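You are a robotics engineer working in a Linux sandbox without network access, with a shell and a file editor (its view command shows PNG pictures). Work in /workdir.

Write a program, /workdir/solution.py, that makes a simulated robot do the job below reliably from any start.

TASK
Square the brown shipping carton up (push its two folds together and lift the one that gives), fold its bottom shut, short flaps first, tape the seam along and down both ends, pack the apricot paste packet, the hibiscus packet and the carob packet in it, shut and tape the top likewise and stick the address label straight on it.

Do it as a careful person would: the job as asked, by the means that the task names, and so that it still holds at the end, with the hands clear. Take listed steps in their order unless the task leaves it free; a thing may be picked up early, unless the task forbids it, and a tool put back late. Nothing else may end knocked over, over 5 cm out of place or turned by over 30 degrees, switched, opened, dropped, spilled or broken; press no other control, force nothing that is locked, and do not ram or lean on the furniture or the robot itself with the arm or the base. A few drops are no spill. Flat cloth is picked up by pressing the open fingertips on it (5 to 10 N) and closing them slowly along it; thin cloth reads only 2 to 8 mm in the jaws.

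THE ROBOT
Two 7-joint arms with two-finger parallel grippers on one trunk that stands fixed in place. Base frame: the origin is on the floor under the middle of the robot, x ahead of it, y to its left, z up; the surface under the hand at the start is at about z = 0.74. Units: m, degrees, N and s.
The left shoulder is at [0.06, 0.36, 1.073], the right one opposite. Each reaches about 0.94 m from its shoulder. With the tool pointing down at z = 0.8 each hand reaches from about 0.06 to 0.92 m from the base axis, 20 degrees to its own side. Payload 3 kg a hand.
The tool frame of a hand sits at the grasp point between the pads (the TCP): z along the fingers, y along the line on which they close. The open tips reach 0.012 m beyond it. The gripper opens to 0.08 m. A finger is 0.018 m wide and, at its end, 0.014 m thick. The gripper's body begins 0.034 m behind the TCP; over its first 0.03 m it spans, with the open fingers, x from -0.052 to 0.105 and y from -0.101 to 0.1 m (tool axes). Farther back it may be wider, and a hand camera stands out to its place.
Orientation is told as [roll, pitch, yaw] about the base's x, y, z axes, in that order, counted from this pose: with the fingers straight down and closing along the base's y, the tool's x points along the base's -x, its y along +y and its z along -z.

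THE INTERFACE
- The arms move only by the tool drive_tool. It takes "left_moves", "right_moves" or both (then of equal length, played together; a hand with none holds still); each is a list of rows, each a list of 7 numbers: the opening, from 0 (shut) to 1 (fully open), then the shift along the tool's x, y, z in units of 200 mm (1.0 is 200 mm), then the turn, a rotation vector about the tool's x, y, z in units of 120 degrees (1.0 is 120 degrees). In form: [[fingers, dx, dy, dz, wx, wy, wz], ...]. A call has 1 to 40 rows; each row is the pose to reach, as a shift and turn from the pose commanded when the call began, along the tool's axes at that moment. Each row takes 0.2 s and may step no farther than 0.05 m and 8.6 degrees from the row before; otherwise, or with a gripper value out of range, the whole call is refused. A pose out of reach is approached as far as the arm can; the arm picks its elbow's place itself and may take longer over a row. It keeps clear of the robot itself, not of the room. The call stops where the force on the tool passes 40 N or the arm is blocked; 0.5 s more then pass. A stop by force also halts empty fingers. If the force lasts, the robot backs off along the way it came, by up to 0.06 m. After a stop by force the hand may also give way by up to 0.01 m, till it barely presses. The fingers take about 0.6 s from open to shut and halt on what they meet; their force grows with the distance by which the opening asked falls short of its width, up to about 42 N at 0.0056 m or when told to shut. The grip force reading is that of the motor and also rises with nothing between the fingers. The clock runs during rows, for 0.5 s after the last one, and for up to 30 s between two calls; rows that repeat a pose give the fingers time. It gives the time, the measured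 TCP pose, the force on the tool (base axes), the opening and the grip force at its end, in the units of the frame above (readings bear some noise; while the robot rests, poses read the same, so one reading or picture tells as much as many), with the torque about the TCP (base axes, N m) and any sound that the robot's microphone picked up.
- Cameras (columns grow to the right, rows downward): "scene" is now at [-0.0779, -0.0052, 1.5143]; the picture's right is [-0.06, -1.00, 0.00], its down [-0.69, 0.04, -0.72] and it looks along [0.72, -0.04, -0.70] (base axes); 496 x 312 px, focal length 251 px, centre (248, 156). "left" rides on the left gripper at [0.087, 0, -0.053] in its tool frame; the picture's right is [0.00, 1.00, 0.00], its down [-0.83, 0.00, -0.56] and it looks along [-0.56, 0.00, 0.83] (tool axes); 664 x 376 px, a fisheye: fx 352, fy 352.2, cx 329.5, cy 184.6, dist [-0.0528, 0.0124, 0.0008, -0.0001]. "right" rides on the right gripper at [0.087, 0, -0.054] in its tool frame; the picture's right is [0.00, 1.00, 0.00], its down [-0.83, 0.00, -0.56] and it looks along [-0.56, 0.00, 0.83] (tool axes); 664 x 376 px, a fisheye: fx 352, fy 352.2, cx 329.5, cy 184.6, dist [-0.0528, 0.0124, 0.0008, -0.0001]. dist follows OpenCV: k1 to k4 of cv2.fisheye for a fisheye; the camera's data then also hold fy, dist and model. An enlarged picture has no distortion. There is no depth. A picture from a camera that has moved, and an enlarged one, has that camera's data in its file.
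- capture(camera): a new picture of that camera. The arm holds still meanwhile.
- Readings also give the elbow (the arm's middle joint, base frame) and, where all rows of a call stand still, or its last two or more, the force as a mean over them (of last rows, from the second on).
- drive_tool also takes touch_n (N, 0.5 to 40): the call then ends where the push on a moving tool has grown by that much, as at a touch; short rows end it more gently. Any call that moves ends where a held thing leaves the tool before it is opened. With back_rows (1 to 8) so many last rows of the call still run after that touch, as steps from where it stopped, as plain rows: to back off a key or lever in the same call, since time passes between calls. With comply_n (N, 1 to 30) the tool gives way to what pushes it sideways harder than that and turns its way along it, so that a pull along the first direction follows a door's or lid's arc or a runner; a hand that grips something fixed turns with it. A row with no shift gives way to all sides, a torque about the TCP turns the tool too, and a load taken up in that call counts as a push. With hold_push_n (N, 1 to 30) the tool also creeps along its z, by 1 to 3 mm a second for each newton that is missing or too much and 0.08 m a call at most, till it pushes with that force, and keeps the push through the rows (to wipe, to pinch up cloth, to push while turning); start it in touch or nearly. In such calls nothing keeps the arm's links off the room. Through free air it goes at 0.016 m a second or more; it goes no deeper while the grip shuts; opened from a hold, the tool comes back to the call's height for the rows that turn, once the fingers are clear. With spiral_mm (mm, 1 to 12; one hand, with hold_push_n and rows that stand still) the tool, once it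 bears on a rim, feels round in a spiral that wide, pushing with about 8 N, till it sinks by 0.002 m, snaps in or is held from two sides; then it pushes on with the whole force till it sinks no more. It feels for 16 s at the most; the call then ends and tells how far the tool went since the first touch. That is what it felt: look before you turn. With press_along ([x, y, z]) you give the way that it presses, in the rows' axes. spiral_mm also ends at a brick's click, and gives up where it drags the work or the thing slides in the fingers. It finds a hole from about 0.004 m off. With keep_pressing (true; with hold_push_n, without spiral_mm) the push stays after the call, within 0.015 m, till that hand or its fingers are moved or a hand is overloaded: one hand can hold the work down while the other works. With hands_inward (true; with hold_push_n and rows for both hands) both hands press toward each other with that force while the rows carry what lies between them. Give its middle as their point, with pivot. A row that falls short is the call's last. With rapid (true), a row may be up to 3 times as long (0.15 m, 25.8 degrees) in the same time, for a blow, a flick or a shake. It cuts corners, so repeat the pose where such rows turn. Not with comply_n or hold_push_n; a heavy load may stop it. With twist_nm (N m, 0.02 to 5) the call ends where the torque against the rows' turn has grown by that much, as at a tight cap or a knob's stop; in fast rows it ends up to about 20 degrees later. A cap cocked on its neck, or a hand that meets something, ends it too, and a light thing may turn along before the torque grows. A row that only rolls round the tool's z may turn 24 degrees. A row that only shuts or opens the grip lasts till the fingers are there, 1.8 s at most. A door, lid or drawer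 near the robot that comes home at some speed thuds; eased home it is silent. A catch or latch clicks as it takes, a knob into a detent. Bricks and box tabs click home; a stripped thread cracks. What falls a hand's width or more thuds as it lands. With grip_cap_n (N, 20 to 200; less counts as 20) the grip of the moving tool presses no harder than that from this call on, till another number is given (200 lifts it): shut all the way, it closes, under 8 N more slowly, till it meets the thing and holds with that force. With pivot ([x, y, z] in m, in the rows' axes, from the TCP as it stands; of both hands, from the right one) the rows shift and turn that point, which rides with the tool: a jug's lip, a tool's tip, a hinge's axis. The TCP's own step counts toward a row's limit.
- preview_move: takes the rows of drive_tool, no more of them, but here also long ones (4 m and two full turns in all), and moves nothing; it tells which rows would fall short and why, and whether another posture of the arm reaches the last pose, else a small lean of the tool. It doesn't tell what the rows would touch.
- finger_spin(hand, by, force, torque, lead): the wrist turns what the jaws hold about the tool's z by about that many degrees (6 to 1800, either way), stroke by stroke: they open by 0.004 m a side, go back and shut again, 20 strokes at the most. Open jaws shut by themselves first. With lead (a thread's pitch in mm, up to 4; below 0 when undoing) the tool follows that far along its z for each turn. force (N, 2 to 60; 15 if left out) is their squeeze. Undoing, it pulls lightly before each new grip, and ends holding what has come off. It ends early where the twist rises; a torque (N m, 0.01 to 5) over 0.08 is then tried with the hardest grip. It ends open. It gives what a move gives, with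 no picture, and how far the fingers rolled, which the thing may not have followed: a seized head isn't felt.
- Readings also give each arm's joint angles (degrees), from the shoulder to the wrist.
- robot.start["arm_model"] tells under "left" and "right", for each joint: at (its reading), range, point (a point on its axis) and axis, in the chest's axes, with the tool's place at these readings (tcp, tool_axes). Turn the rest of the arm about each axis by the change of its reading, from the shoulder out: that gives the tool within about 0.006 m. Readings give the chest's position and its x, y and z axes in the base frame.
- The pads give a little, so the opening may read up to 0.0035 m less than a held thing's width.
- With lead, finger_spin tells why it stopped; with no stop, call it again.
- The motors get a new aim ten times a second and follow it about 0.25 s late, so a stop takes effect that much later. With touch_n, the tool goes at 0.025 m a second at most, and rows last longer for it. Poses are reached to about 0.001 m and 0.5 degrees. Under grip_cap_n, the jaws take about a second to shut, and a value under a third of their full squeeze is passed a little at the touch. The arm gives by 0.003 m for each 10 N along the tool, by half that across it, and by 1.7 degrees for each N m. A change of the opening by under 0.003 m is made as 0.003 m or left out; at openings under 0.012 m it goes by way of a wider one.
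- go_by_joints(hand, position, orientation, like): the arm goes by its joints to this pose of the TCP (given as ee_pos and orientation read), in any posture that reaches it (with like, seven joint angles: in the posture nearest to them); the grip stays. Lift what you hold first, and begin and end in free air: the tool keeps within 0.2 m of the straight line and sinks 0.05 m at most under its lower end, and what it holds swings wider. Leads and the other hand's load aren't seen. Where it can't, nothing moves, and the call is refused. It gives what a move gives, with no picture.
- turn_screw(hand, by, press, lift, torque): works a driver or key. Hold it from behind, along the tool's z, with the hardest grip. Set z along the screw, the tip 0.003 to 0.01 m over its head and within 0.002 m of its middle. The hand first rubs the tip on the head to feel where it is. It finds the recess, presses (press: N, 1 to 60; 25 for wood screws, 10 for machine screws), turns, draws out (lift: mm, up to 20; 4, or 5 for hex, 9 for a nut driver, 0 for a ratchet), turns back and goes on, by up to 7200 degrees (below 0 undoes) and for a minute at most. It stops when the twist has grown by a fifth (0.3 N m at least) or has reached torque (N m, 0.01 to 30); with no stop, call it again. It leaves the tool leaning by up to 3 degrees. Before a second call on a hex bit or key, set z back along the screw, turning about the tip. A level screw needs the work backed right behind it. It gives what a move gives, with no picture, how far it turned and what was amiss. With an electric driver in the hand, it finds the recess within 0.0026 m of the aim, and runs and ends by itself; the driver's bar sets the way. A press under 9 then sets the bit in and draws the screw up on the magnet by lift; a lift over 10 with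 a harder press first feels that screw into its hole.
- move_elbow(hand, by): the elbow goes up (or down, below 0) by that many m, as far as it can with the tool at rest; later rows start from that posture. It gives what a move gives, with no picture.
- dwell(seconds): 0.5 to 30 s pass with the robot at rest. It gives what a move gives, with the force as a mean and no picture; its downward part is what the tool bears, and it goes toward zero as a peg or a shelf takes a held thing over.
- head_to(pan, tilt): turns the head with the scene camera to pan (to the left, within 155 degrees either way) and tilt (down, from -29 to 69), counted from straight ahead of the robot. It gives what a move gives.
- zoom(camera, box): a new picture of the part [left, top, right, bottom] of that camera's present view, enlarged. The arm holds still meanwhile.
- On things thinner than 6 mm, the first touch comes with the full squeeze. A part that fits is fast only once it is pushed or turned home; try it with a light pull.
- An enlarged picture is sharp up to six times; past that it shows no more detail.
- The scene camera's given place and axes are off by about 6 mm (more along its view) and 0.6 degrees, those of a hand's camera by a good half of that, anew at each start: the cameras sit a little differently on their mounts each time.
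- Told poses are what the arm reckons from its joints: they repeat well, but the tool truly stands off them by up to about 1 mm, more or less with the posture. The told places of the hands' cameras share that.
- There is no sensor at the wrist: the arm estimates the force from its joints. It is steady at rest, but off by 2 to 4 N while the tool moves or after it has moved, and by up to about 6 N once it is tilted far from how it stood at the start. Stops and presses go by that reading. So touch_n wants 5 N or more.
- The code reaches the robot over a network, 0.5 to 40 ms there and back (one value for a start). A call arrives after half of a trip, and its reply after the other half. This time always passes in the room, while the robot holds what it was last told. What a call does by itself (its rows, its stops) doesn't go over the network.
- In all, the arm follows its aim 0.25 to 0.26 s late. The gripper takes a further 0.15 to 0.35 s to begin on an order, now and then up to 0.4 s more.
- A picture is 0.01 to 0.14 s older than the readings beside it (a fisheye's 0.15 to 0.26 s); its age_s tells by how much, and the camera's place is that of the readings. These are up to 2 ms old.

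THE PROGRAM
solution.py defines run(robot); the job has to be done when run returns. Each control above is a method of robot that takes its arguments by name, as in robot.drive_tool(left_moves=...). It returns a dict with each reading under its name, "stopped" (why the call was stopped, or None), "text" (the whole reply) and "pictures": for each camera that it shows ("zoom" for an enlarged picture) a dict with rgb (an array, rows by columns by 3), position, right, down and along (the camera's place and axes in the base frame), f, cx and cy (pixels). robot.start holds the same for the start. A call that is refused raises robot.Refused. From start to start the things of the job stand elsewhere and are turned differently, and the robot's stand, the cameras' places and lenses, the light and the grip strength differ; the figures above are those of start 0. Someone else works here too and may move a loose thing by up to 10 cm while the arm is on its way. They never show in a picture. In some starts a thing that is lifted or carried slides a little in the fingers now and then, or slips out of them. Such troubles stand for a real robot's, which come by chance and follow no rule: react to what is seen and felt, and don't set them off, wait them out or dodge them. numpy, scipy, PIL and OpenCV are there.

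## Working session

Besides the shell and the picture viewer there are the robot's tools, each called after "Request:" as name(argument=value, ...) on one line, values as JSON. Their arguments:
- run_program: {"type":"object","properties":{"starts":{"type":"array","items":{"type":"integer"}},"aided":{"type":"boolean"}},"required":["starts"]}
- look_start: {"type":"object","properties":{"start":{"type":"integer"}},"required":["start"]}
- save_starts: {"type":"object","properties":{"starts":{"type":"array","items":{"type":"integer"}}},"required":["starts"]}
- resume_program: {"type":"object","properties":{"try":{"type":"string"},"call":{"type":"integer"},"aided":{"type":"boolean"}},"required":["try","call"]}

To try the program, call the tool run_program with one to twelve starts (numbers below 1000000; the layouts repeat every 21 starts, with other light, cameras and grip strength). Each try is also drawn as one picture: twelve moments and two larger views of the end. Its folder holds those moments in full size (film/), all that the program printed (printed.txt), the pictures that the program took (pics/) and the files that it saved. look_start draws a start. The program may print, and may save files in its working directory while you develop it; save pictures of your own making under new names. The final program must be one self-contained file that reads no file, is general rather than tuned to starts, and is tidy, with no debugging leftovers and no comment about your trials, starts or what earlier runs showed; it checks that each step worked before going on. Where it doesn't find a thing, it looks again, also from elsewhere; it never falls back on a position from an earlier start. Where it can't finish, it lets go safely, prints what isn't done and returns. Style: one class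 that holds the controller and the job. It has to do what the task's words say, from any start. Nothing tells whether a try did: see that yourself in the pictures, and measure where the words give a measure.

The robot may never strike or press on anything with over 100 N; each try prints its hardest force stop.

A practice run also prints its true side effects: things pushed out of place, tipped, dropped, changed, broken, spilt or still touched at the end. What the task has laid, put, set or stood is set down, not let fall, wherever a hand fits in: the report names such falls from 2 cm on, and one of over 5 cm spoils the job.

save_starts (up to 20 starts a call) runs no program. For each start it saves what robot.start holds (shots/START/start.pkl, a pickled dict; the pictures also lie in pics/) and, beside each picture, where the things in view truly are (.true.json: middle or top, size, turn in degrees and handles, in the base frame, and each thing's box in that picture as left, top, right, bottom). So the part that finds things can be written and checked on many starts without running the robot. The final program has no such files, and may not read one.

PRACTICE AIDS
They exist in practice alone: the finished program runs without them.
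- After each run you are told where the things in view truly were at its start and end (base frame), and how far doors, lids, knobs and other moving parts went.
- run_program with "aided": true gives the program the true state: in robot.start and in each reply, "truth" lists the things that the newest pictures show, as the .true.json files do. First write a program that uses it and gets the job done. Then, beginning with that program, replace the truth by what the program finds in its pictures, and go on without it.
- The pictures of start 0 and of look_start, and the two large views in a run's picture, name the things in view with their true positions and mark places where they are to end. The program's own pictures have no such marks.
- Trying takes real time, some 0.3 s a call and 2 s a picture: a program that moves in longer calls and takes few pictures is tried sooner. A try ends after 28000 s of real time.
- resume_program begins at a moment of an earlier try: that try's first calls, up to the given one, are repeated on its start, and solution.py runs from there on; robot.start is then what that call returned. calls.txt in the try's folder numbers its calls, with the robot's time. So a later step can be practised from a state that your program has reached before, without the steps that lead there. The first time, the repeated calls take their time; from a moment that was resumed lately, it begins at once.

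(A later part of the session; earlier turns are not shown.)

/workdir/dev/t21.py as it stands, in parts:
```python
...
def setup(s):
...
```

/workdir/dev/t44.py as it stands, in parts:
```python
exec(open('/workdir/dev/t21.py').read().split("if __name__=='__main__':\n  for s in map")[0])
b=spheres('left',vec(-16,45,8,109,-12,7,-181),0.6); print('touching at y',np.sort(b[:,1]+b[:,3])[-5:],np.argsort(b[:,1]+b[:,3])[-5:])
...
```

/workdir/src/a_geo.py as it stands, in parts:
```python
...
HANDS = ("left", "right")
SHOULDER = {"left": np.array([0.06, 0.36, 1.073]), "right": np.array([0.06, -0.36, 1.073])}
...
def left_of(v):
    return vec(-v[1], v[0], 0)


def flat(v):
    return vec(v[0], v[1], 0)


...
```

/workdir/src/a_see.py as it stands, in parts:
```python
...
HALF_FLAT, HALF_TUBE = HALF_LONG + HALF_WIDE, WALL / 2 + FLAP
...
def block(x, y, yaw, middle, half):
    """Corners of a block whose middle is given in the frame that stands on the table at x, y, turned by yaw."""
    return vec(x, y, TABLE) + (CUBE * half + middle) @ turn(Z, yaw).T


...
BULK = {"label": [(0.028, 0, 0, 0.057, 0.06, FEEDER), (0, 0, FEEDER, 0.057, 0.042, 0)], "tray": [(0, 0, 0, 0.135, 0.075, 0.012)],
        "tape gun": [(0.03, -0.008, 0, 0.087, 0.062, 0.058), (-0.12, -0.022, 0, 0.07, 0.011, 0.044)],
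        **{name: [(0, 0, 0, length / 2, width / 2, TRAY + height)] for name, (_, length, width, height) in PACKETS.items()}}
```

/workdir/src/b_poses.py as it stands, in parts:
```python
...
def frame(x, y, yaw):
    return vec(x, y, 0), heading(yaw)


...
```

```bash
cd /workdir; cat src/e_steps.py
```

```text
    # ---------------------------------------------------------------- the carton

    def squeeze(self, k):
        """How hard the hands press towards each other; k points to the left one."""
        return (self.reading("left", "wrist_force") - self.reading("right", "wrist_force")) @ k / 2

    def drag(self, start, end):
        """Presses on the flat carton and draws it along the table, turning it where there is room for that."""
        def route(via):
            stops = [start, vec(*via, start[2]), vec(*via, end[2]), end]
            return [start] + [between(a, b, f) for a, b in zip(stops, stops[1:]) for f in (0.2, 0.4, 0.6, 0.8, 1)]

        def cost(*via):
            return (sum(self.crowding(outline(place, (HALF_FLAT, HALF_TUBE)), 0.015) for place in route(via))
                    + (math.dist(start[:2], via) ** 2 + math.dist(via, end[:2]) ** 2) / 0.05 ** 2)

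        places = route(descend(cost, (start + end)[:2] / 2, (0.03, 0.03), 40))
        ways = [[pressing(hand, place, spin, lean) for place in places] for hand in HANDS for spin in (0, 90, 180, 270) for lean in (0, 25)]
        way = min(ways, key=lambda way: self.trouble(*way))
        self.approach(moved(way[0], 0.025 * Z), *way)
        self.move(way[0], step=0.003)
        self.move(*way, step=0.006, swing=3)
        self.move(moved(way[-1], 0.04 * Z), step=0.01)

    def lay_out(self):
        """Moves the flat carton to where both hands have room at its folds."""
        place = self.see_flat(self.places["carton"])
        goal = self.best_place(self.squaring_cost, range(-120, -44, 15))
        for _ in range(4):
            if sum(self.squaring_cost(place)) < sum(self.squaring_cost(goal)) + 1.5 or (math.dist(place[:2], goal[:2]) < 0.006 and abs(wrap(place - goal)[2]) < 3):
                return
            self.drag(place, goal)
            place = self.see_flat(goal, between(place, goal, 0.5), place)
        raise RuntimeError("the flat carton did not come along")

    def see_tube(self):
        """Measures the carton at any stage of being squared up and gives the angle of its short walls."""
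        self.park()
        *place, angle = self.see_carton(tube_model, *((*self.places["carton"], angle) for angle in (85, 45, 5)))
        self.places["carton"] = vec(*place)
        return angle

    def squeeze_folds(self, fold, u):
        """Pushes the folds together until the one that gives can be lifted, and tells how far that took."""
        free, push = self.squeeze(-u), 0.008
        for _ in range(6):
            self.move(fold(0, push), step=0.004)
            missing = 30 - self.squeeze(-u) + free
            if missing < 2:
                return push
            push += min(0.006, 0.00045 * missing)
        raise RuntimeError("the hands did not meet the carton's folds")

    def square_up(self):
        """Raises the short walls and bends them well past upright, as they spring back."""
        start = self.see_tube()
        if start < 12:
            start = 0
            self.lay_out()
        place = self.places["carton"]
        fold, u = functools.partial(folding, place, self.folder(place)[1]), heading(place[2])
        self.approach(moved(fold(start, -0.014), 0.04 * Z), fold(60, 0))
        self.lower(fold(start, -0.012))
        push = 0 if start else self.squeeze_folds(fold, u)
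        arc = ((4, 1), (7, 0.94), (11, 0.7), (15, 0.47), (20, 0.3), (30, 0.18), *((angle, 0) for angle in (40, 50, 60, 68, 75, 80, 85, 90)))
        self.move(*(fold(angle, max(0.002, share * push), np.interp(angle, (50, 60, 75, 85), (0, 0.002, 0.002, 0.008)))
                    for angle, share in arc if angle > min(start, 84)), step=0.006)
        self.withdraw("left", 0.05 * Z - 0.03 * u, 0.2 * Z - 0.05 * u)
        self.park("left")
        self.move(*(only("right", fold(angle, 0.002, 0.008 - (angle - 90) / 9000)) for angle in range(95, 141, 5)), step=0.008, exact=False)
        self.wait(6)
        self.move(*(only("right", fold(angle, 0, -0.001)) for angle in range(130, 79, -10)), step=0.012)
        self.withdraw("right", 0.03 * Z + 0.02 * u)
        angle = self.see_tube()
        if abs(angle - 90) > 14:
            raise RuntimeError("the carton did not stay square")
        middle, u = frame(*self.places["carton"])
        self.box = vec(*(middle + u * (run_in(angle) - HALF_WIDE * (1 - cos(angle))))[:2], yaw_of(-u))

    def tumble(self, start, shape):
        """Takes the carton between the hands, turns its near side up and sets it down on the bench."""
        clamp = functools.partial(tumbling, start, self.bench, shape, self.tumbler(start, self.bench, shape, (35, 42, 50))[1])
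        self.approach(*(clamp(f, 0.015) for f in np.linspace(0, 1, 5)))
        free = self.squeeze(heading(start[2]))
        self.move(clamp(0, -0.005), step=0.004)
        if self.squeeze(heading(start[2])) - free < 4:
            raise RuntimeError("the hands did not meet the carton's sides")
        self.move(*(clamp(f, -0.005, 0.015) for f in np.linspace(0, 1, 16)), step=0.02)
        self.move(clamp(1, -0.005, 0.0005), step=0.004)
        self.move(clamp(1, 0.02), step=0.005)

    def stand_up(self):
        self.tumble(self.box, TUBE_UP)
        self.see_box(self.bench, 0, 0)

    def turn_over(self):
        self.tumble(self.box + 90 * Z, BOX_OVER)
        self.tumble(self.bench, BOX_UP)
        self.rim = LOW_RIM
        self.see_box(self.bench + 90 * Z, 0, 0)

    def bring(self, goal, sides):
        """Slides the standing carton to a place by one of the flaps on the given sides, unless it is there."""
        self.see_box(self.box, *self.bends)
        for _ in range(3):
            start, (short, long) = self.box, self.bends
            if math.dist(start[:2], goal[:2]) < 0.015 and abs(wrap(goal[2] - start[2], 180)) < 5:
                self.box = vec(*start[:2], goal[2] + wrap(start[2] - goal[2], 180))
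                return
            ways = [[pinching(hand, between(start, end, f), self.rim, side, long if side % 180 else short, camera) for f in np.linspace(0, 1, 9)]
                    for end in (goal, goal + 180 * Z) if abs(wrap(end[2] - start[2])) < 120
                    for hand in HANDS for side in sides for camera in (1, -1)]
            way = min(ways, key=lambda way: self.trouble(*way[::2]))
            self.approach(moved(way[0], back=0.045, jaws=0.6), *way[::2])
            self.move(moved(way[0], jaws=0.6), step=0.015)
            self.move(way[0], rest=5, grip_cap_n=200)
            self.move(*way, step=0.015, swing=5)
            self.move(moved(way[-1], jaws=0.5), rest=3)
            self.move(moved(way[-1], back=0.06, jaws=0.5))
            self.see_box(goal, short, long)
        raise RuntimeError("the carton did not come along")

    def spread_flaps(self, place, half):
        push = functools.partial(spreading, place, half)
        self.approach(moved(push(-16), 0.05 * Z), push(90))
        self.move(*(push(bend) for bend in (-16, *range(0, 91, 15))), step=0.008)
        self.wait(4)
        self.move(*(push(bend) for bend in (75, 60, 45, 30, 15)), step=0.015)
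        self.move(moved(push(15), 0.08 * Z))

    def open_long_flaps(self):
        self.bring(self.bench + 90 * Z, (0, 180))
        self.spread_flaps(self.box - 90 * Z, HALF_WIDE)
        self.see_box(self.box, self.bends[0], -45)
        if self.bends[1] > -25:
            raise RuntimeError("the long flaps did not stay open")

    def open_short_flaps(self):
        self.bring(self.bench, (0, 180))
        self.spread_flaps(self.box, HALF_LONG)
        self.see_box(self.box, -45, self.bends[1])
        if self.bends[0] > -25:
            raise RuntimeError("the short flaps did not stay open")

    def fold_short_flaps(self):
        self.bring(self.bench, (90, 270))
        push = functools.partial(tucking, self.box, self.rim)
        self.approach(push(-0.075, 0.022, 0.2), push(0.038, 0))
        self.move(push(-0.05, 0.024, 0.2), push(-0.03, 0.038, 0.6), push(-0.008, 0.045), push(0.02, 0.04), push(0.033, 0.025),
                  push(0.038, 0.005), push(0.038, -0.01), push(0.034, -0.022), push(0.026 - 0.003 * (self.rim == HIGH_RIM), -0.027), step=0.006)
        self.wait(10)
        self.move(push(0.035, 0.04), step=0.012)
        self.move(push(-0.02, 0.1))
        self.see_box(self.box, 80, self.bends[1])
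        if self.bends[0] < 45:
            raise RuntimeError("the short flaps did not stay down")

    def fold_long_flaps(self):
        """A short flap that stands up a little would jam the long ones, so where there is room one hand holds it down at first."""
        self.bring(self.dock, (90, 270))
        push = functools.partial(closing, self.box, self.rim)
        outside, way = push(-70, 0.08), [push(bend) for bend in range(-45, 76, 15)]
        if self.bends[1] < -30:
            holder, folder = sorted(HANDS, key=lambda hand: self.trouble(holding(hand, self.box)))
            hold = functools.partial(holding, holder, self.box)
            self.approach({**outside, **hold(0, 0.07)}, {**way[-1], **hold()}, outside, push(90))
            self.move(hold(), step=0.008)
            self.move(*(only(folder, goal) for goal in way), step=0.007)
            self.move(hold(0.03, 0.065), moved(only(holder, outside), 0.05 * Z), only(holder, outside), step=0.02)
            way[:7] = [{**way[k], **only(folder, push(75 - 5 * k))} for k in range(7)]
        else:
            self.approach(outside, push(90))
        self.move(*way, push(90), step=0.007)
        self.wait(10)
        self.move(*(push(bend) for bend in (75, 60, 45, 30)), step=0.012)
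        self.see_box(self.box, 90, 50)
        if self.bends[1] < 35:
            raise RuntimeError("the long flaps did not stay down")

    # ---------------------------------------------------------------- things in the hand

    def take(self, name, grasps, jaws, widths, force):
        """Closes the left hand on a thing and lifts it a little."""
        goal, lifted = self.reach_for(name, grasps, jaws)
        self.move(moved(goal, back=0.035, jaws=jaws), step=0.02)
        self.move(moved(goal, jaws=jaws), step=0.01)
        self.move(goal, rest=5, grip_cap_n=force)
        if not widths[0] < self.reading("left", "opening") < widths[1]:
            raise RuntimeError(f"the jaws missed the {name}")
        self.load = name
        self.homes.setdefault(name, (goal, lifted))
        self.move(lifted, step=0.008, swing=5)

    def check_load(self):
        if self.reading("left", "opening") < 0.015:
            raise RuntimeError(f"the {self.load} has slipped out")

    def put_back(self):
        """Sets what the left hand holds down where it was first taken from."""
        goal, lifted = self.homes[self.load]
        self.approach(lifted, goal, height=1.2)
        self.move(moved(goal, 0.003 * Z), step=0.008, swing=5)
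        self.load = None
        self.move(moved(goal, 0.003 * Z, jaws=0.8), rest=3)
        self.move(moved(goal, 0.003 * Z, 0.08, 0.8))

    def pack(self, name):
        if name not in self.places:
            return
        self.see_box(self.box, *self.bends)
        goal = packing(self.box, *SLOTS[name])
        self.take(name, lambda place: packet_grasps(place, PACKETS[name][3]), 0.85, (0.024, 0.058), 20)
        self.approach(moved(goal, 0.18 * Z), goal, height=0.98)
        self.check_load()
        del self.places[name]
        self.move(moved(goal, 0.08 * Z))
        self.move(goal, step=0.008)
        self.load = None
        self.move(moved(goal, jaws=0.76), rest=4)
        self.move(moved(goal, 0.05 * Z, jaws=0.76), step=0.015)
        self.move(moved(goal, 0.2 * Z, jaws=0.76))

    # ---------------------------------------------------------------- the tape

    def steady(self, top, options, guns, spring=0):
        """Holds the carton down with the right hand. On flaps that stand up the hand twists by spring as they go down,
        so that the fingertips ride on them without turning the carton."""
        s, spin, lean, camera = self.steadier(self.box, top, options, guns)[1]
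        way = [moved(steadying(self.box, top, s, spin - spring * min(1, h / 0.03) ** 2, lean, camera, 1 - spring / 60 * max(0, 1 - (h / 0.03) ** 2)), h * Z)
               for h in (0.06, 0.03, 0.024, 0.016, 0.008, 0)]
        self.approach(moved(way[0], 0.02 * Z - 0.1 * heading(self.box[2] + 90)), way[-1], height=top + 0.14)
        self.move(way[0])
        free = self.reading("right", "wrist_force")[2]
        self.move(*way, step=0.005, swing=2)
        for depth in (0.005, 0.008, 0.011, 0.014, 0.017, 0.02):
            self.move(moved(way[-1], -depth * Z), step=0.006)
            if self.reading("right", "wrist_force")[2] - free > 14:
                return
        raise RuntimeError("the right hand did not meet the carton's top")

    def let_go(self):
        self.withdraw("right", 0.03 * Z, step=0.01)
        self.withdraw("right", 0.05 * Z - 0.16 * heading(self.box[2] + 90))

    def tape(self):
        """Tapes the seam that is on top, unless the flaps are held down already."""
        top = self.rim + (BOARD if self.rim == HIGH_RIM else 0.0005)
        self.see_box(self.box, *self.bends)
        if not self.taped:
            self.take("tape gun", gun_grasps, 0.7, (0.015, 0.028), 200)
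            self.rise("left", height=1.2)
            ready = moved(taping(self.box, top, -0.16, 0.08, -10), 0.22 * heading(self.box[2] + 90))
            self.swing_to("left", *ready["left"][:2], [taping(self.box, top, *point) for point in GUN_STARTS + GUN_ENDS])
            self.steady(top, AHEAD_OF_GUN, GUN_STARTS, 11)
            self.box = self.see_carton(lambda *place: box_model(self.rim)(*place, 90, 90), self.box)
            self.check_load()
            self.run_tape(self.box, top)
            self.taped = True
            self.park("right")
            self.put_back()
            self.see_box(self.box, 90, 90)
        self.taped = False
        if self.bends[1] < 75:
            raise RuntimeError("the tape does not hold the flaps down")

    def run_tape(self, place, top):
        """Rolls the gun up the near end, along the seam and down the far end, and tips it there to cut the tape."""
        radius, leg, t = 0.0125, 0.038, heading(place[2])
        n, end, off, width = left_of(t), HALF_LONG + BOARD + radius, np.zeros(3), self.reading("left", "opening")

        def gun(*point):
            return moved(taping(place, top, *point), off)

        def roll(*points):
            self.move(*(gun(*point) for point in points), step=0.003)

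        def astray(*point):
            """How far the roller really stands from a point."""
            (p, R), (p0, R0, _) = self.pose("left"), taping(place, top, *point)["left"]
            return p - p0 + (R - R0) @ GUN_AXES.T @ (ROLLER - GRIP)

        def pried():
            return self.reading("left", "opening") > width + 0.00025

        def press_wall(point, way):
            roll(point)
            free = self.reading("left", "torque") @ n
            for _ in range(14):
                missing = 5.8 - (self.reading("left", "torque") @ n - free) * (way @ t) / 0.143
                if missing < 0.4 or pried():
                    return
                off[:] += way * min(0.003, 0.001 * missing)
                roll(point)
            raise RuntimeError("the roller did not find the carton's end")

        def press_top(point, free):
            for _ in range(8):
                roll(point)
                missing = 7.5 - (self.reading("left", "wrist_force")[2] - free)
                off[2] -= 0.0004 * missing * (abs(missing) > 2)
                if missing < 2 or pried():
                    return
            raise RuntimeError("the roller did not find the carton's top")

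        self.move(gun(-0.16, 0.08, -10), gun(-0.15, 0, -25), gun(-0.14, -leg, -25), step=0.02)
        self.sounds = ""
        off[:] = -0.005 * t
        press_wall((-end, -leg, -25), t)
        roll((-end, -0.004, -25))
        off[:] = t * (astray(-end, 0, -25) @ t)
        roll((-end - 0.001, 0.004, -25), (-end + 0.005, radius + 0.003, -25), (-0.1, radius + 0.004, -25))
        free = self.reading("left", "wrist_force")[2]
        press_top((-0.1, radius, -25), free)
        roll((-0.075, radius, -25))
        if "rip" not in self.sounds:
            raise RuntimeError("the tape did not catch")
        self.let_go()
        for s, lean in ((-0.045, -10), (-0.015, 5), (0.015, 20), (0.045, 35), (0.075, 50), (0.098, 50)):
            press_top((s, radius, lean), free)
        self.steady(top, BEHIND_GUN, GUN_ENDS)
        off[2] = astray(0, radius, 50)[2]
        roll((0.104, radius, 50), (end - 0.005, radius + 0.002, 50), (end + 0.009, 0.004, 50), (end + 0.009, -0.012, 50))
        off[:] += 0.009 * t
        press_wall((end, -0.012, 50), -t)
        roll((end, -leg - 0.006, 50))
        off[:] += 0.004 * t
        roll((end, -leg - 0.006, 50))
        self.move(gun(end, -leg - 0.006, 36), swing=2)
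        self.move(gun(end + 0.035, -leg, 36), step=0.004)
        self.move(gun(end + 0.035, 0.05, 36), step=0.01)
        self.let_go()
        self.move(gun(end, 0.13, 20))
        if "snap" not in self.sounds:
            raise RuntimeError("the tape was not cut")

    # ---------------------------------------------------------------- the label

    def stick_label(self):
        centre, t = frame(*self.box)
        place = vec(*(centre - 0.004 * t - 0.028 * left_of(t))[:2], self.box[2])

        def grasps(found):
            middle, d = frame(*found)
            return [[label_grasp(middle - d * LABEL_LONG / 6 + (TABLE + FEEDER) * Z, d, 55)]]

        (goal,) = self.reach_for("label", grasps, 0.8)
        d = heading(self.places["label"][2])
        self.move(moved(goal, -0.04 * d, jaws=0.8), step=0.02)
        self.move(moved(goal, jaws=0.8), step=0.008)
        self.move(goal, rest=5, grip_cap_n=200)
        self.move(*(moved(goal, f * d + h * Z) for f, h in ((0.002, 0.015), (0.012, 0.04), (0.03, 0.075), (0.02, 0.13))), step=0.005)
        self.move(moved(labelling(place, 45), 0.05 * Z), moved(labelling(place, 45), 0.008 * Z), step=0.015)
        self.move(*(labelling(place, slope) for slope in range(45, -1, -9)), moved(labelling(place, 0), -0.002 * Z), step=0.003)
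        self.move(moved(labelling(place, 0), 0.001 * Z, jaws=0.16), rest=3)
        self.move(self.here("right", back=0.025), step=0.003)
        self.move(self.here("right", by=0.06 * Z), step=0.01)
        ways = [[steadying(place, LOW_RIM + 0.0005, s, 0, lean, -1, 0.45) for s in (0.045, 0.02, 0, -0.025, -0.047)] for lean in (0, 20, 40)]
        way = min(ways, key=lambda way: self.trouble(*way))
        self.approach(moved(way[0], 0.05 * Z), *way, height=0.95)
        for k, dab in enumerate(way):
            self.move(moved(dab, (0.04 if k > 2 else 0.012) * Z), step=0.015)
            self.move(moved(dab, -0.003 * Z), moved(dab, 0.012 * Z), step=0.006)
        self.park()

    # ---------------------------------------------------------------- the job

    def find_carton(self):
        self.find_table([(picture, self.tint[camera], self.blind(camera), None) for camera, picture in self.robot.start["pictures"].items()])
        self.choose_parks()
        self.survey("carton")

    def find_things(self):
        """Finds the rest, the tray being under the packets, and chooses the places for the work."""
        self.survey("label", "tape gun", *PACKETS)
        a, b = max(itertools.combinations([self.places[name] for name in PACKETS], 2), key=lambda ends: math.dist(ends[0][:2], ends[1][:2]))
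        self.places["tray"] = vec(*(a + b)[:2] / 2, yaw_of(b - a))
        self.bench = self.best_place(self.bench_cost, (90, 105, 75, 120))
        self.dock = self.best_place(self.dock_cost, (25, 10, 40))

    def back_off(self):
        """Puts down what is held, opens the hands and takes them out of the way."""
        self.wait(2)
        self.move(self.here("right", by=0.02 * Z), step=0.01, exact=False)
        if self.load and self.reading("left", "opening") > 0.015:
            self.put_back()
        self.load = None
        for hand in HANDS:
            if self.aim[hand][0][2] < 1.05:
                self.move(self.here(hand, jaws=max(0.6, self.aim[hand][2])), rest=3)
                self.move(self.here(hand, back=0.03), step=0.01, exact=False)
        self.park()

    def steps(self):
        return [("find the carton", self.find_carton), ("measure the carton", self.measure_flat),
                ("find the other things", self.find_things), ("square the carton up", self.square_up),
                ("stand it on its top", self.stand_up), ("fold the bottom's short flaps", self.fold_short_flaps),
                ("fold the bottom's long flaps", self.fold_long_flaps), ("tape the bottom", self.tape), ("turn the carton over", self.turn_over),
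                ("open the long flaps", self.open_long_flaps), ("open the short flaps", self.open_short_flaps),
                *((f"pack the {name}", functools.partial(self.pack, name)) for name in PACKETS),
                ("fold the top's short flaps", self.fold_short_flaps), ("fold the top's long flaps", self.fold_long_flaps),
                ("tape the top", self.tape), ("stick the label on", self.stick_label)]

    def attempt(self, what, step):
        """Tries a step a few times, backing off after each failure, and tells whether it worked."""
        for _ in range(4):
            try:
                step()
                return True
            except (RuntimeError, self.robot.Refused) as reason:
                print(f"Could not {what}: {reason}")
            for _ in range(2):
                with contextlib.suppress(RuntimeError, self.robot.Refused):
                    self.back_off()
                    break
        return False

    def work(self):
        steps = self.steps()
        while steps and self.attempt(*steps[0]):
            del steps[0]
        print("Not done: " + "; ".join(what for what, _ in steps) if steps else "The carton is packed, taped and labelled.")
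```

```bash
cd /workdir; cat src/a_see.py; cat dev/dbg.py
```

```text
TABLE, TABLE_WIDTH, TABLE_DEPTH, WORK_DEPTH = 0.74, 1.25, 0.85, 0.46
HALF_LONG, HALF_WIDE, WALL, FLAP, BOARD = 0.105, 0.07, 0.101, 0.07, 0.0035
HALF_FLAT, HALF_TUBE = HALF_LONG + HALF_WIDE, WALL / 2 + FLAP
LABEL_LONG, LABEL_WIDE, FEEDER, TRAY = 0.114, 0.076, 0.075, 0.004
CUBE = np.array([(x, y, z) for x in (-1, 1) for y in (-1, 1) for z in (-1, 1)], float)

# Colours as log(red / green), log(blue / green) and log(brightness), each counted from the table's own.
PALETTE = {"table": [(0, 0, 0), (0, -0.02, -0.6)],
           "grey": [(0.15, 0.08, -0.15), (0.15, 0.07, 0.5)],
           "dark": [(0.09, 0.15, -0.75), (0.12, 0.05, -1.4)],
           "brown": [(0.36, -0.26, -0.1), (0.5, -0.5, -0.2), (0.48, -0.3, -0.8)],
           "orange": [(0.64, -1.1, -0.4), (0.62, -0.85, -0.45)],
           "red": [(1.35, -0.1, -0.6), (1.0, 0.12, -0.5)]}


def project(picture, points):
    d = points - picture["position"]
    x, y, z = d @ picture["right"], d @ picture["down"], d @ picture["along"]
    scale = 1 / np.maximum(z, 1e-3)
    if picture.get("model") == "fisheye":
        r = np.hypot(x, y) + 1e-9
        angle = np.arctan2(r, z)
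        scale = angle * np.polyval([*picture["dist"][::-1], 1], angle ** 2) / r
    return np.stack([picture["cx"] + picture["f"] * x * scale, picture["cy"] + picture.get("fy", picture["f"]) * y * scale], -1)


def tints(rgb):
    logs = np.log(cv2.GaussianBlur(rgb.astype(np.float32), (0, 0), 0.9) + 5)
    return np.dstack([logs[..., 0] - logs[..., 1], logs[..., 2] - logs[..., 1], logs.mean(2)])


def table_tint(picture):
    """The table is the largest greenish surface in view."""
    pixels = tints(picture["rgb"]).reshape(-1, 3)
    pixels = pixels[(pixels[:, 2] > 3.6) & (pixels[:, 1] < 0.15)]
    tint = np.median(pixels[pixels[:, 0] < np.percentile(pixels[:, 0], 4)], 0)
    for _ in range(4):
        tint = np.median(pixels[np.hypot(*(pixels - tint)[:, :2].T) < 0.07], 0)
    return tint


def chart(picture, tint, blind, table, centre, span, pitch, blur=0.1):
    """A picture redrawn on the level plane through centre: for each colour +1 where it shows, -1 where another does,
    and 0 where nothing is seen, the spheres in blind are in the way or the view passes in front of the table."""
    steps, eye = np.arange(-span, span, pitch), np.asarray(picture["position"])
    points = centre + steps[None, :, None] * X + steps[:, None, None] * Y
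    pixels = project(picture, points).astype(np.float32)
    seen = cv2.remap(np.ones(picture["rgb"].shape[:2], np.float32), pixels, None, cv2.INTER_NEAREST)
    rays = (points - eye) / np.linalg.norm(points - eye, axis=2, keepdims=True)
    for *ball, radius in blind:
        seen[rays @ (ball - eye) > math.sqrt(max(1e-6, (ball - eye) @ (ball - eye) - radius ** 2))] = 0
    if table is not None:
        seen[(eye + rays * (TABLE - eye[2]) / rays[..., 2:] - table) @ heading(table[2]) < -0.01] = 0
    shades = cv2.remap(tints(picture["rgb"]), pixels, None, cv2.INTER_LINEAR) - np.float32(tint)
    apart = {colour: np.min([np.linalg.norm((shades - np.float32(sample)) * np.float32((1, 1, 0.3)), axis=2)
                             for sample in samples], 0) for colour, samples in PALETTE.items()}
    best, second = np.sort(list(apart.values()), 0)[:2]
    view = {colour: seen * cv2.GaussianBlur(np.tanh((np.where(d > best, best, second) - d) / 0.06), (0, 0), blur) for colour, d in apart.items()}
    view["pale"] = -np.maximum(view["dark"], view["table"])
    view["card"] = np.maximum(view["brown"], view["orange"])
    view["table"] = np.maximum(view["table"], -0.1)
    view["crack"] = seen * np.maximum(0, cv2.GaussianBlur(shades[..., 2], (0, 0), 0.006 / pitch) - shades[..., 2])
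    return {"eye": eye, "corner": centre - (span, span, 0), "pitch": pitch, "seen": seen, **view}


def stencils(view, parts):
    """For each colour the pixels of a chart that convex parts (colour, corners) cover; later parts hide earlier ones."""
    canvas, colours = np.zeros(view["seen"].shape, np.uint8), list(dict(parts))
    for colour, corners in parts:
        rays = corners - view["eye"]
        cast = view["eye"] - view["corner"] + rays * ((view["corner"][2] - view["eye"][2]) / rays[:, 2:])
        outline = cv2.convexHull(np.round(cast[:, :2] * 16 / view["pitch"]).astype(np.int32))
        cv2.fillConvexPoly(canvas, outline, 1 + colours.index(colour), shift=4)
    return {colour: (canvas == 1 + k).view(np.uint8) for k, colour in enumerate(colours)}


def agreement(views, parts):
    """The area over which the charts show the parts' colours, less that over which they show others."""
    return sum(cv2.mean(view[colour], mask)[0] * cv2.countNonZero(mask) * view["pitch"] ** 2
               for view in views for colour, mask in stencils(view, parts).items())


def likeness(views, parts):
    """1 where the parts show in their colours and those end at their edges, 0 or less where they don't show."""
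    score = seen = whole = 0
    for view in views:
        rim = np.ones((1 + 2 * round(0.01 / view["pitch"]),) * 2, np.uint8)
        for colour, mask in stencils(view, parts).items():
            inside, around = mask > 0, cv2.dilate(mask, rim) > mask
            score += view[colour][inside].sum() - (view[colour] + view["seen"])[around].sum() * inside.sum() / max(1, around.sum())
            seen += view["seen"][inside].sum()
            whole += inside.sum() / len(views)
    return score / max(seen, 0.6 * whole, 1)


def descend(cost, guess, steps, tries=400):
    """The values near a guess at which a cost is least."""
    steps = np.asarray(steps, float)
    for scale in (1, 0.4):
        simplex = np.vstack([guess, guess + scale * np.diag(steps)]) / steps
        guess = steps * minimize(lambda values: cost(*values * steps), simplex[0], method="Nelder-Mead",
                                 options={"initial_simplex": simplex, "xatol": 0.02, "fatol": 1e9, "maxfev": tries}).x
    return guess


def fit(views, model, guess, steps=(0.01, 0.01, 5, 12, 12)):
    return descend(lambda *values: -agreement(views, model(*values)), vec(*guess), steps[:len(guess)])


def search(views, model, colour, size, allowed, yaws=range(0, 360, 10), extra=()):
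    """Fits of a model to the likeliest patches of a colour that are about size across; allowed(x, y) tells where."""
    def turned(x, y, *_):
        return max(((x, y, yaw, *extra) for yaw in yaws), key=lambda seed: agreement(views, model(*seed)))

    pitch, corner = views[0]["pitch"], views[0]["corner"]
    patches = np.maximum(sum(view[colour] for view in views) / np.maximum(1, sum(view["seen"] for view in views)), 0)
    patches = cv2.GaussianBlur(patches, (0, 0), size / pitch / 3) - cv2.GaussianBlur(patches, (0, 0), size / pitch)
    rows, columns = np.nonzero((patches == cv2.dilate(patches, np.ones((9, 9)))) & (patches > 0.03))
    peaks = [corner[:2] + pitch * vec(columns[k], rows[k]) for k in np.argsort(-patches[rows, columns])]
    seeds = [turned(*peak) for peak in [peak for peak in peaks if allowed(*peak)][:8]]
    seeds.sort(key=lambda seed: -likeness(views, model(*seed)))
    return [fit(views, model, turned(*fit(views, model, seed))) for seed in seeds[:3]]


def block(x, y, yaw, middle, half):
    """Corners of a block whose middle is given in the frame that stands on the table at x, y, turned by yaw."""
    return vec(x, y, TABLE) + (CUBE * half + middle) @ turn(Z, yaw).T


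def outline(place, half):
    """Points round a rectangle just over the table, as spheres of no size."""
    corners = block(*place, (0, 0, 0.01), (*half, 0))[[0, 2, 6, 4]]
    return np.vstack([beads(a, b, 9, 0) for a, b in zip(corners, np.roll(corners, 1, 0))])


def disc(x, y, radius, low, high):
    return np.array([(x + radius * cos(a), y + radius * sin(a), TABLE + z) for a in range(0, 360, 20) for z in (low, high)])


def table_model(x, y, yaw):
    """x, y: the middle of the front edge; yaw: from there to the back."""
    return [("table", block(x, y, yaw, (TABLE_DEPTH / 2, 0, -0.01), (TABLE_DEPTH / 2, TABLE_WIDTH / 2, 0.01)))]


def flat_model(x, y, yaw, raised_mm=0.0):
    return [("brown", block(x, y, yaw, (0, 0, 0.006 + raised_mm / 1000), (*half, 0.006)))
            for half in ((HALF_FLAT, WALL / 2), (HALF_FLAT - 0.005, HALF_TUBE - 0.001))]


def slots_model(x, y, yaw):
    """The slots between the upper layer's flaps: they lie nearer to the fold that stays on the table."""
    return [("crack", block(x, y, yaw, (HALF_WIDE - HALF_LONG, side * 0.085, 0.011), (0.007, 0.03, 0))) for side in (-1, 1)]


def run_in(angle):
    """How far the fold that stays down is pushed along the table while the short walls rise by angle."""
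    return min(0.08, 2 * HALF_WIDE * (1 - cos(angle)))


def tube_model(x, y, yaw, angle):
    """x, y, yaw: the place of the flat carton from which the tube would have been raised."""
    angle = min(angle, 120)
    bottom = block(x, y, yaw, (run_in(angle) - HALF_WIDE, 0, 0), (HALF_LONG + 0.002, HALF_TUBE - 0.001, 0))
    return [("brown", np.vstack([bottom, bottom + 2 * HALF_WIDE * (heading(yaw) * cos(angle) + Z * sin(angle)) + 2 * BOARD * Z]))]


def box_model(rim):
    """The carton standing up to rim, its short and long flaps bent inwards from upright by so many degrees."""
    def model(x, y, yaw, short, long):
        half_height = (rim - TABLE) / 2
        parts = [block(x, y, yaw, (0, 0, half_height), (HALF_LONG + BOARD, HALF_WIDE + BOARD, half_height))]
        for side in range(4):
            half, width, bend = (HALF_WIDE, HALF_LONG, long) if side % 2 else (HALF_LONG, HALF_WIDE, short)
            out = heading(yaw + 90 * side)
            up = Z * cos(bend) - out * sin(bend)
            parts.append(vec(x, y, rim) + out * (half + BOARD / 2) + up * FLAP / 2
                         + CUBE @ [up * FLAP / 2, left_of(out) * width, np.cross(up, left_of(out)) * BOARD / 2])
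        return [("card", part) for part in parts]
    return model


def gun_model(x, y, yaw):
    """x, y: the middle of the roll; yaw: from the handle to the head."""
    return [("red", block(x, y, yaw, (-0.126, -0.022, 0.029), (0.064, 0.011, 0.015))),
            ("orange", disc(x, y, 0.053, 0.005, 0.053)), ("red", disc(x, y, 0.036, 0.056, 0.058))]


def label_model(x, y, yaw):
    """x, y: the middle of the label; yaw: from its free end to the feeder's back."""
    return [("dark", block(x, y, yaw, (0.028, 0, FEEDER / 2), (0.052, 0.056, FEEDER / 2))),
            ("pale", block(x, y, yaw, (0.003, 0, FEEDER), (LABEL_LONG / 2 + 0.003, LABEL_WIDE / 2 + 0.002, 0)))]


def packet_model(colour, length, width, height):
    return lambda x, y, yaw: [(colour, block(x, y, yaw, (0, 0, TRAY + height / 2), (length / 2, width / 2, height / 2)))]


LIKE = 0.25

PACKETS = {"apricot paste packet": ("orange", 0.112, 0.052, 0.03), "hibiscus packet": ("red", 0.1, 0.052, 0.04),
           "carob packet": ("brown", 0.09, 0.05, 0.036)}

# For each thing its model and the colour, size and height of the patch that gives it away.
THINGS = {"carton": (flat_model, "brown", 0.25, 0.01), "label": (label_model, "grey", 0.08, FEEDER), "tape gun": (gun_model, "red", 0.07, 0.058),
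          **{name: (packet_model(colour, *size), colour, 0.06, size[2]) for name, (colour, *size) in PACKETS.items()}}

# The blocks that things take up.
BULK = {"label": [(0.028, 0, 0, 0.057, 0.06, FEEDER), (0, 0, FEEDER, 0.057, 0.042, 0)], "tray": [(0, 0, 0, 0.135, 0.075, 0.012)],
        "tape gun": [(0.03, -0.008, 0, 0.087, 0.062, 0.058), (-0.12, -0.022, 0, 0.07, 0.011, 0.044)],
        **{name: [(0, 0, 0, length / 2, width / 2, TRAY + height)] for name, (_, length, width, height) in PACKETS.items()}}


# ---- development helpers
import sys, pickle, copy, traceback
_LOG=open('log.txt','w')
def log(*a): _LOG.write(' '.join(str(x) for x in a)+'\n'); _LOG.flush()
def truth(out): return {t['name'].replace('brown shipping carton','C').strip():t for t in out.get('truth',[])}
def fmt(a,k=1,n=0): return '['+' '.join('%.*f'%(n,x*k) for x in a)+']'
def where():
    f=sys._getframe(); names=[]
    while f:
        n=f.f_code.co_name
        if n not in ('where','f','<module>','<listcomp>','<genexpr>','<lambda>','<dictcomp>','run','drive','move'): names.append(n)
        if n=='drive': break
        f=f.f_back
    return '.'.join(names[::-1])
def true_place(T,name):
    k={'carton':'C','label':'address label','tape gun':'red tape gun'}.get(name,name)
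    if k not in T: return None
    c=vec(*T[k]['centre']); y=T[k]['yaw']; a=heading(y)
    if name=='carton': c=c+0.07*a
    if name=='label': y+=90
    if name=='tape gun': c=c+0.037*a+0.006*left_of(a)
    return vec(c[0],c[1],y)
class Spy:
    def __init__(s,r): s.r=r; s.start=r.start; s.Refused=r.Refused; s.n=0; s.T=truth(r.start)
    def __getattr__(s,name):
        def f(**kw):
            s.n+=1
            try: o=getattr(s.r,name)(**kw)
            except s.Refused as e: log('#%d'%s.n,where(),name,'REFUSED',str(e)[:200]); raise
            s.T.update(truth(o)); T=truth(o); line='#%d t%.0f %s %s'%(s.n,o.get('time',-1),where(),name[:2])
            for h in HANDS:
                if h+'_moves' in kw or kw.get('hand')==h: line+=' | %s%s F%s T%s o%.1f q%s'%(h[0].upper(),fmt(o[h+'_ee_pos'],1000),fmt(o[h+'_wrist_force']),fmt(o[h+'_torque'],1,2),1000*o[h+'_opening'],fmt(o[h+'_joint angles']))
            line+=' || '+' '.join('%s=%.0f'%(''.join(w[0] for w in n.split()[1:]),t['now']) for n,t in sorted(T.items()) if 'now' in t and abs(t['now'])>1.5 and 'back wall' not in n)
            if 'C' in T: line+=' C%s y%.0f t%s'%(fmt(T['C']['centre'],1000),T['C']['yaw'],T['C']['tilt'])
            if 'left_opening' in o and o['left_grip_force']>8 and o['left_opening']>0.01:
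                Rh=Rotation.from_euler('xyz',o['left_orientation'],degrees=True).as_matrix()@TOOL_DOWN
                for n,t in T.items():
                    d=Rh.T@(vec(*t.get('centre',(0,0,0)))-o['left_ee_pos'])
                    if (n=='red tape gun' and np.linalg.norm(d)<0.12) or (n.endswith('packet') and np.linalg.norm(d)<0.04): line+=' HELD '+n[:5]+fmt(d,1000)+'g%.0f'%o['left_grip_force']
            log(line)
            note=[l[:200] for l in o['text'].split('\n') if name in('drive_tool','go_by_joints','dwell') and not l.startswith(('left_','right_','time','chest','head','truth','left joints','right joints','stops so far'))]
            if note: log('   NOTE',s.n,note)
            return o
        return f
class Dev(Job):
    def __init__(s,robot): super().__init__(Spy(robot)); s.k=0; s.dump=[]
    def shoot(s,camera,corners=None):
        shot=super().shoot(camera,corners); s.k+=1
        pickle.dump({'n':s.robot.n,'camera':camera,'where':where(),'tint':shot[1],'blind':shot[2],'skew':s.skew,'T':s.robot.T,'table':s.table,'places':dict(s.places),'rim':s.rim,'box':s.box,'bends':s.bends},open('shot%03d.pkl'%s.robot.n,'wb')); return shot
    def spot(s,name,shot,centre,span,pitch):
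        like,p=super().spot(name,shot,centre,span,pitch); t=true_place(s.robot.T,name)
        log('   SPOT',name,'%.2f'%like,p is not None and fmt(p*(1000,1000,1)),'err',None if t is None or p is None else fmt((*1000*(p-t)[:2],wrap(p[2]-t[2],180)))); return like,p
    def see_carton(s,model,*guess):
        global likeness
        keep=likeness
        def spy(*a): s.like=keep(*a); return s.like
        likeness=spy
        try: v=super().see_carton(model,*guess)
        finally: likeness=keep
        T=s.robot.T; t=None
        if 'C' in T:
            c=flat(T['C']['centre']); u=heading(T['C']['yaw']); n=left_of(u)
            t=c+0.07*u if model is flat_model else c+u*(0.07-run_in(v[3])) if model is tube_model else c+n*0.0718*np.sign(n@(flat(v[:3])-c))
        log('   SEE',model.__name__,'%.2f'%s.like,fmt(v[:2],1000),fmt(v[2:]),'err',t is not None and fmt((*1000*(v[:2]-t[:2]),wrap(v[2]-T['C']['yaw'],180)),1,1)); return v
    def measure_flat(s):
        super().measure_flat(); t=true_place(s.robot.T,'carton'); p=s.places['carton']
        log('   FLAT',fmt(p*(1000,1000,1)),'skew',fmt(s.skew[1]+s.skew[0]@flat(p)-flat(p),1000,1),'%.1f'%yaw_of(s.skew[0][:,0]),'err',t is not None and fmt((*1000*(p-t)[:2],wrap(p[2]-t[2])),1,1))
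    def best_place(s,costs,yaws):
        p=super().best_place(costs,yaws); log('   PLAN',costs.__name__,fmt(p*(1000,1000,1)),fmt(costs(p),1,1)); return p
    KEEP=('homes','aim','tint','places','parks','load','table','head','bench','dock','box','bends','skew','rim','taped')
    def back_off(s):
        try: super().back_off()
        except Exception as e: log('BACKOFF FAILED',repr(e)); raise
    def drive(s,first=0,last=99,tries=2):
        class Stop(Exception): pass
        def wrapped(k,what,step):
            n=[0]
            def f():
                if not n[0]: pickle.dump({'n':s.robot.n,'time':s.state['time'],**{a:copy.deepcopy(getattr(s,a)) for a in s.KEEP}},open('state%02d.pkl'%k,'wb'))
                n[0]+=1; log('STEP',k,what,'at call',s.robot.n,'t=%.0f'%s.state['time'])
                try: step()
                except (RuntimeError,s.robot.Refused) as e:
                    log('FAILED',k,repr(e),'|',' < '.join('%s:%d'%(f.name,f.lineno) for f in traceback.extract_tb(e.__traceback__)[::-1]))
                    if n[0]>=tries: print('GAVE UP',k,what,e); raise Stop
                    raise
            return what,f
        steps=[wrapped(k,*x) for k,x in list(enumerate(s.steps()))[first:last]]; s.steps=lambda:list(steps)
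        try: s.work(); log('DONE t=%.0f'%s.state['time'])
        except Stop: pass
```

```bash
cd /workdir; cat dev/t21.py dev/sum.sh dev/lg.sh dev/ed.py; ls runs | tail -12; ls shots | head -50 | tr '\n' ' '
```

```text
exec(open('/workdir/dev/t20.py').read().split("if __name__")[0])
exec(open('/workdir/src/b_poses.py').read()); exec(open('/workdir/src/c_arms.py').read())
TAB={0:(0,.555,.545),1:(45,.54,.475),2:(0,.556,.598),3:(0,.555,.529),4:(45,.545,.478),5:(0,.605,.58),6:(0,.544,.532),7:(0,.55,.545),8:(0,.543,.54),9:(0,.555,.635),10:(0,.559,.535),11:(0,.555,.538),12:(0,.533,.63),13:(0,.538,.584),14:(0,.557,.632),15:(0,.555,.547),16:(45,.55,.475),17:(0,.563,.587),18:(0,.554,.641),19:(0,.555,.53),20:(0,.548,.521)}
class R0:
    def __init__(s,n): s.start=pickle.load(open(f'/workdir/shots/{n}/start.pkl','rb'))
def setup(s):
    j=Job(R0(s)); a,F,L=TAB[s]; f=heading(a); j.table=vec(*(F*f+(L-0.625)*left_of(f))[:2],a); T=alltruth(s)
    for k in (s+21,s+42):
        if k in STARTS: T={**alltruth(k),**T}
    for n in THINGS:
        t=true_place(T,n)
        if t is None and n=='tape gun': t=vec(*((F+0.345)*f+(L-0.3)*left_of(f))[:2],a-90)
        if t is None and n=='label': t=vec(*((F+0.13)*f+(L-0.94)*left_of(f))[:2],a)
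        if t is not None: j.places[n]=t
    a,b=j.places['apricot paste packet'],j.places['carob packet']; j.places['tray']=vec(*(a+b)[:2]/2,yaw_of(b-a))
    return j
if __name__=='__main__':
  for s in map(int,sys.argv[1:]):
    j=setup(s); t0=time.time(); j.bench=j.best_place(j.bench_cost,(90,105,75,120)); j.dock=j.best_place(j.dock_cost,(25,10,40)); sq=j.best_place(j.squaring_cost,range(-120,-44,15)); f=lambda p,c:'(%.3f %.3f %.0f)'%tuple(p)+'+'.join('%.0f'%x for x in c(p))
    print(s,'flat',f(j.places['carton'],j.squaring_cost),'->',f(sq,j.squaring_cost),j.folder(sq)[1],'B',f(j.bench,j.bench_cost),'D',f(j.dock,j.dock_cost),'%.0fs'%(time.time()-t0),flush=True)
#!/bin/bash
# sum.sh run-prefix [pattern]
for d in /workdir/runs/$1*; do echo "== $(basename $d)"; grep -h "${2:-FAILED\|NOTE\|DONE\|FLAT}" $d/log.txt | cut -c1-${3:-220}; done
#!/bin/bash
# lg.sh run from to : calls from..to without pictures and free moves (A=1 all), joint angles with Q=1, torques with T=1, flaps with P=1
awk -v a=$2 -v b=${3:-9999} '/^#/{n=substr($1,2)+0} n>=a && n<=b' /workdir/runs/$1/log.txt | grep -v " dw ||.*shoot\|shoot.* dw\| ca ||\| zo ||" | if [ -z "$A" ]; then grep -v "^#.*\(swing_to\|rise\) "; else cat; fi | sed 's/see_carton.see_carton/see/; s/^\(\S*\) t[0-9]* \(work.\)\?attempt\./\1 /; s/back_off.back_off/BACK/; s/ dr |//; s/[lrfb]bf=90 //g; s/[lr]w=8[789] //g; s/ t90//; s/; the commanded pose is now the measured one//; s/ (the readings are from after the stop)//; s/, approached as far as the arm can//' | if [ -z "$Q" ]; then sed 's/ q\[[^]]*\]//g'; else cat; fi | if [ -z "$T" ]; then sed 's/ T\[[^]]*\]//g'; else cat; fi | if [ -z "$P" ]; then sed 's/[a-z]*=-\?[0-9]* //g'; else cat; fi | cut -c1-${W:-200}
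def sub(p,a,b):
    p='/workdir/'+p; s=open(p).read(); assert s.count(a)==1,(p,a,s.count(a)); open(p,'w').write(s.replace(a,b))
def redef(p,name,new):
    """replace a def (method or function) by new text"""
    import re
    p='/workdir/'+p; s=open(p).read(); m=re.search(r'^( *)def %s\(.*?(?=^\n+(?:\1)?\S|\Z)'%name,s,re.S|re.M)
    L=s.split('\n'); i=s[:m.start()].count('\n'); ind=len(m.group(1)); j=i+1
    while j<len(L) and (not L[j].strip() or len(L[j])-len(L[j].lstrip())>ind): j+=1
    while not L[j-1].strip(): j-=1
    open(p,'w').write('\n'.join(L[:i]+(new.strip('\n').split('\n') if new else [])+L[j+(not new):]))
059_start0
060_start0
061_start4
062_start0
063_start4
064_start4
065_start1
065_start16
065_start2
065_start5
065_start7
065_start9
0 1 10 11 12 13 14 15 16 17 18 19 2 20 21 22 25 3 37 4 41 5 6 7 8 9 
```

```bash
cd /workdir; cat dev/t20.py | head -30; cat > dev/t50.py <<'E'
exec(open('/workdir/dev/t21.py').read().split("if __name__")[0])
def canvas(j,S=420):
    front,ahead=frame(*j.table); side=left_of(ahead)
    im=np.full((int(0.75*S),int(1.25*S),3),255,np.uint8)
    def px(p): p=flat(p)-front; return (int((0.625-p@side)*S),int((0.55-p@ahead)*S))
    def poly(c,col,w=1): cv2.polylines(im,[np.array([px(p) for p in c])],True,col,w,cv2.LINE_AA)
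    def rect(place,half,col,mid=(0,0),w=1): poly(block(*place,(*mid,0),(*half,0))[[0,2,6,4]],col,w)
    rect(j.table,(0.23,0.625),(0,120,0),(0.23,0))
    for n,p in j.places.items():
        for b in BULK.get(n,()): rect(p,b[3:5],(0,0,200) if n!='label' else (60,60,60),b[:2])
    for h in HANDS: cv2.circle(im,px(SHOULDER[h]),int(0.8*S),(220,220,220),1)
    def arrow(place,col): c,u=frame(*place); cv2.arrowedLine(im,px(c),px(c+0.06*u),col,1,cv2.LINE_AA)
    return im,rect,arrow
if __name__=='__main__':
    ims=[]
    for s in range(21):
        j=setup(s); im,rect,arrow=canvas(j,340); rect(j.places['carton'],(HALF_FLAT,HALF_TUBE),(0,100,160)); arrow(j.places['carton'],(0,100,160)); cv2.putText(im,str(s),(5,20),0,0.6,(0,0,0),2); ims.append(im)
    ims+=[ims[0]*0]*3
    cv2.imwrite('/workdir/tmp/lay.png',np.vstack([np.hstack(ims[k:k+4]) for k in range(0,24,4)]))
E
python3 dev/t50.py
```

```text
exec(open('/workdir/dev/v0.py').read())
def true_place(T,name):
    k={'carton':'C','label':'address label','tape gun':'red tape gun'}.get(name,name)
    if k not in T: return None
    c=vec(*T[k]['centre']); y=T[k]['yaw']; a=heading(y)
    if name=='carton': c=c+0.07*a
    if name=='label': y+=90
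    if name=='tape gun': c=c+0.037*a+0.006*left_of(a)
    return vec(c[0],c[1],y)
if __name__=='__main__':
  ims=[]
  for s in STARTS:
    st=pickle.load(open(f'shots/{s}/start.pkl','rb')); t0=time.time(); T=alltruth(s)
    arms={h:spheres(h,vec(*st[h+'_joint angles'])) for h in HANDS}
    def charts(c0,span,pitch):
        return [chart(pic,table_tint(pic),np.vstack([a+(0,0,0,0.015) if h!=c else a[-3:-1] for h,a in arms.items()]),c0,span,pitch) for c,pic in st['pictures'].items()]
    views=charts(vec(0.8,0,TABLE),1.2,0.01)
    rows,cols=np.nonzero(sum(v['table'] for v in views)>0.5); mid=views[0]['corner']+0.01*vec(np.median(cols),np.median(rows),0)
    r=max((fit(views,table_model,(*(mid-heading(a)*0.35)[:2],a),(0.08,0.08,10)) for a in range(-60,61,30)),key=lambda g:agreement(views,table_model(*g)))
    f=heading(r[2]); o='%2d yaw%.0f front %.3f left %.3f'%(s,r[2],r[:2]@f[:2],r[:2]@left_of(f)[:2]+0.625)
    views=charts(vec(*r[:2],TABLE+0.04)+0.2*f,0.65,0.004); parts=[]
    for name,(model,colour,size,_) in THINGS.items():
        g=search(views,model,colour,size,lambda x,y:0<(vec(x,y)-r[:2])@f[:2]<0.46 and abs((vec(x,y)-r[:2])@left_of(f)[:2])<0.6); t=true_place(T,name)
        if g is None: o+=' | %s none'%name[:4]; continue
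        o+=' | %s %.2f'%(name[:4],likeness(views,model(*g)))+(' %.0f,%.0f,%.0f'%(*1000*(g-t)[:2],wrap((g-t)[2],360 if name in('label','tape gun') else 180)) if t is not None else ''); parts+=model(*g)
    print(o,'%.1fs'%(time.time()-t0))
    if s in(0,4,9): ims+=[paint(v,parts) for v in views]
  sheet(ims,3)Traceback (most recent call last):
  File "/workdir/dev/t50.py", line 1, in <module>
    exec(open('/workdir/dev/t21.py').read().split("if __name__")[0])
    ~~~~^^^^^^^^^^^^^^^^^^^^^^^^^^^^^^^^^^^^^^^^^^^^^^^^^^^^^^^^^^^^
  File "<string>", line 1
    exec(open('/workdir/dev/t20.py').read().split("
                                                  ^
SyntaxError: unterminated string literal (detected at line 1)
```

View /workdir/tmp/lay.png

```text
The path /workdir/tmp/lay.png does not exist. Please provide a valid path.
```

```bash
cd /workdir; sed -i "1s/.*/exec(open('\/workdir\/dev\/t21.py').read().split('\\\\nif __name__')[0])/" dev/t50.py; head -1 dev/t50.py; python3 dev/t50.py
```

```text
exec(open('/workdir/dev/t21.py').read().split('\nif __name__')[0])
```

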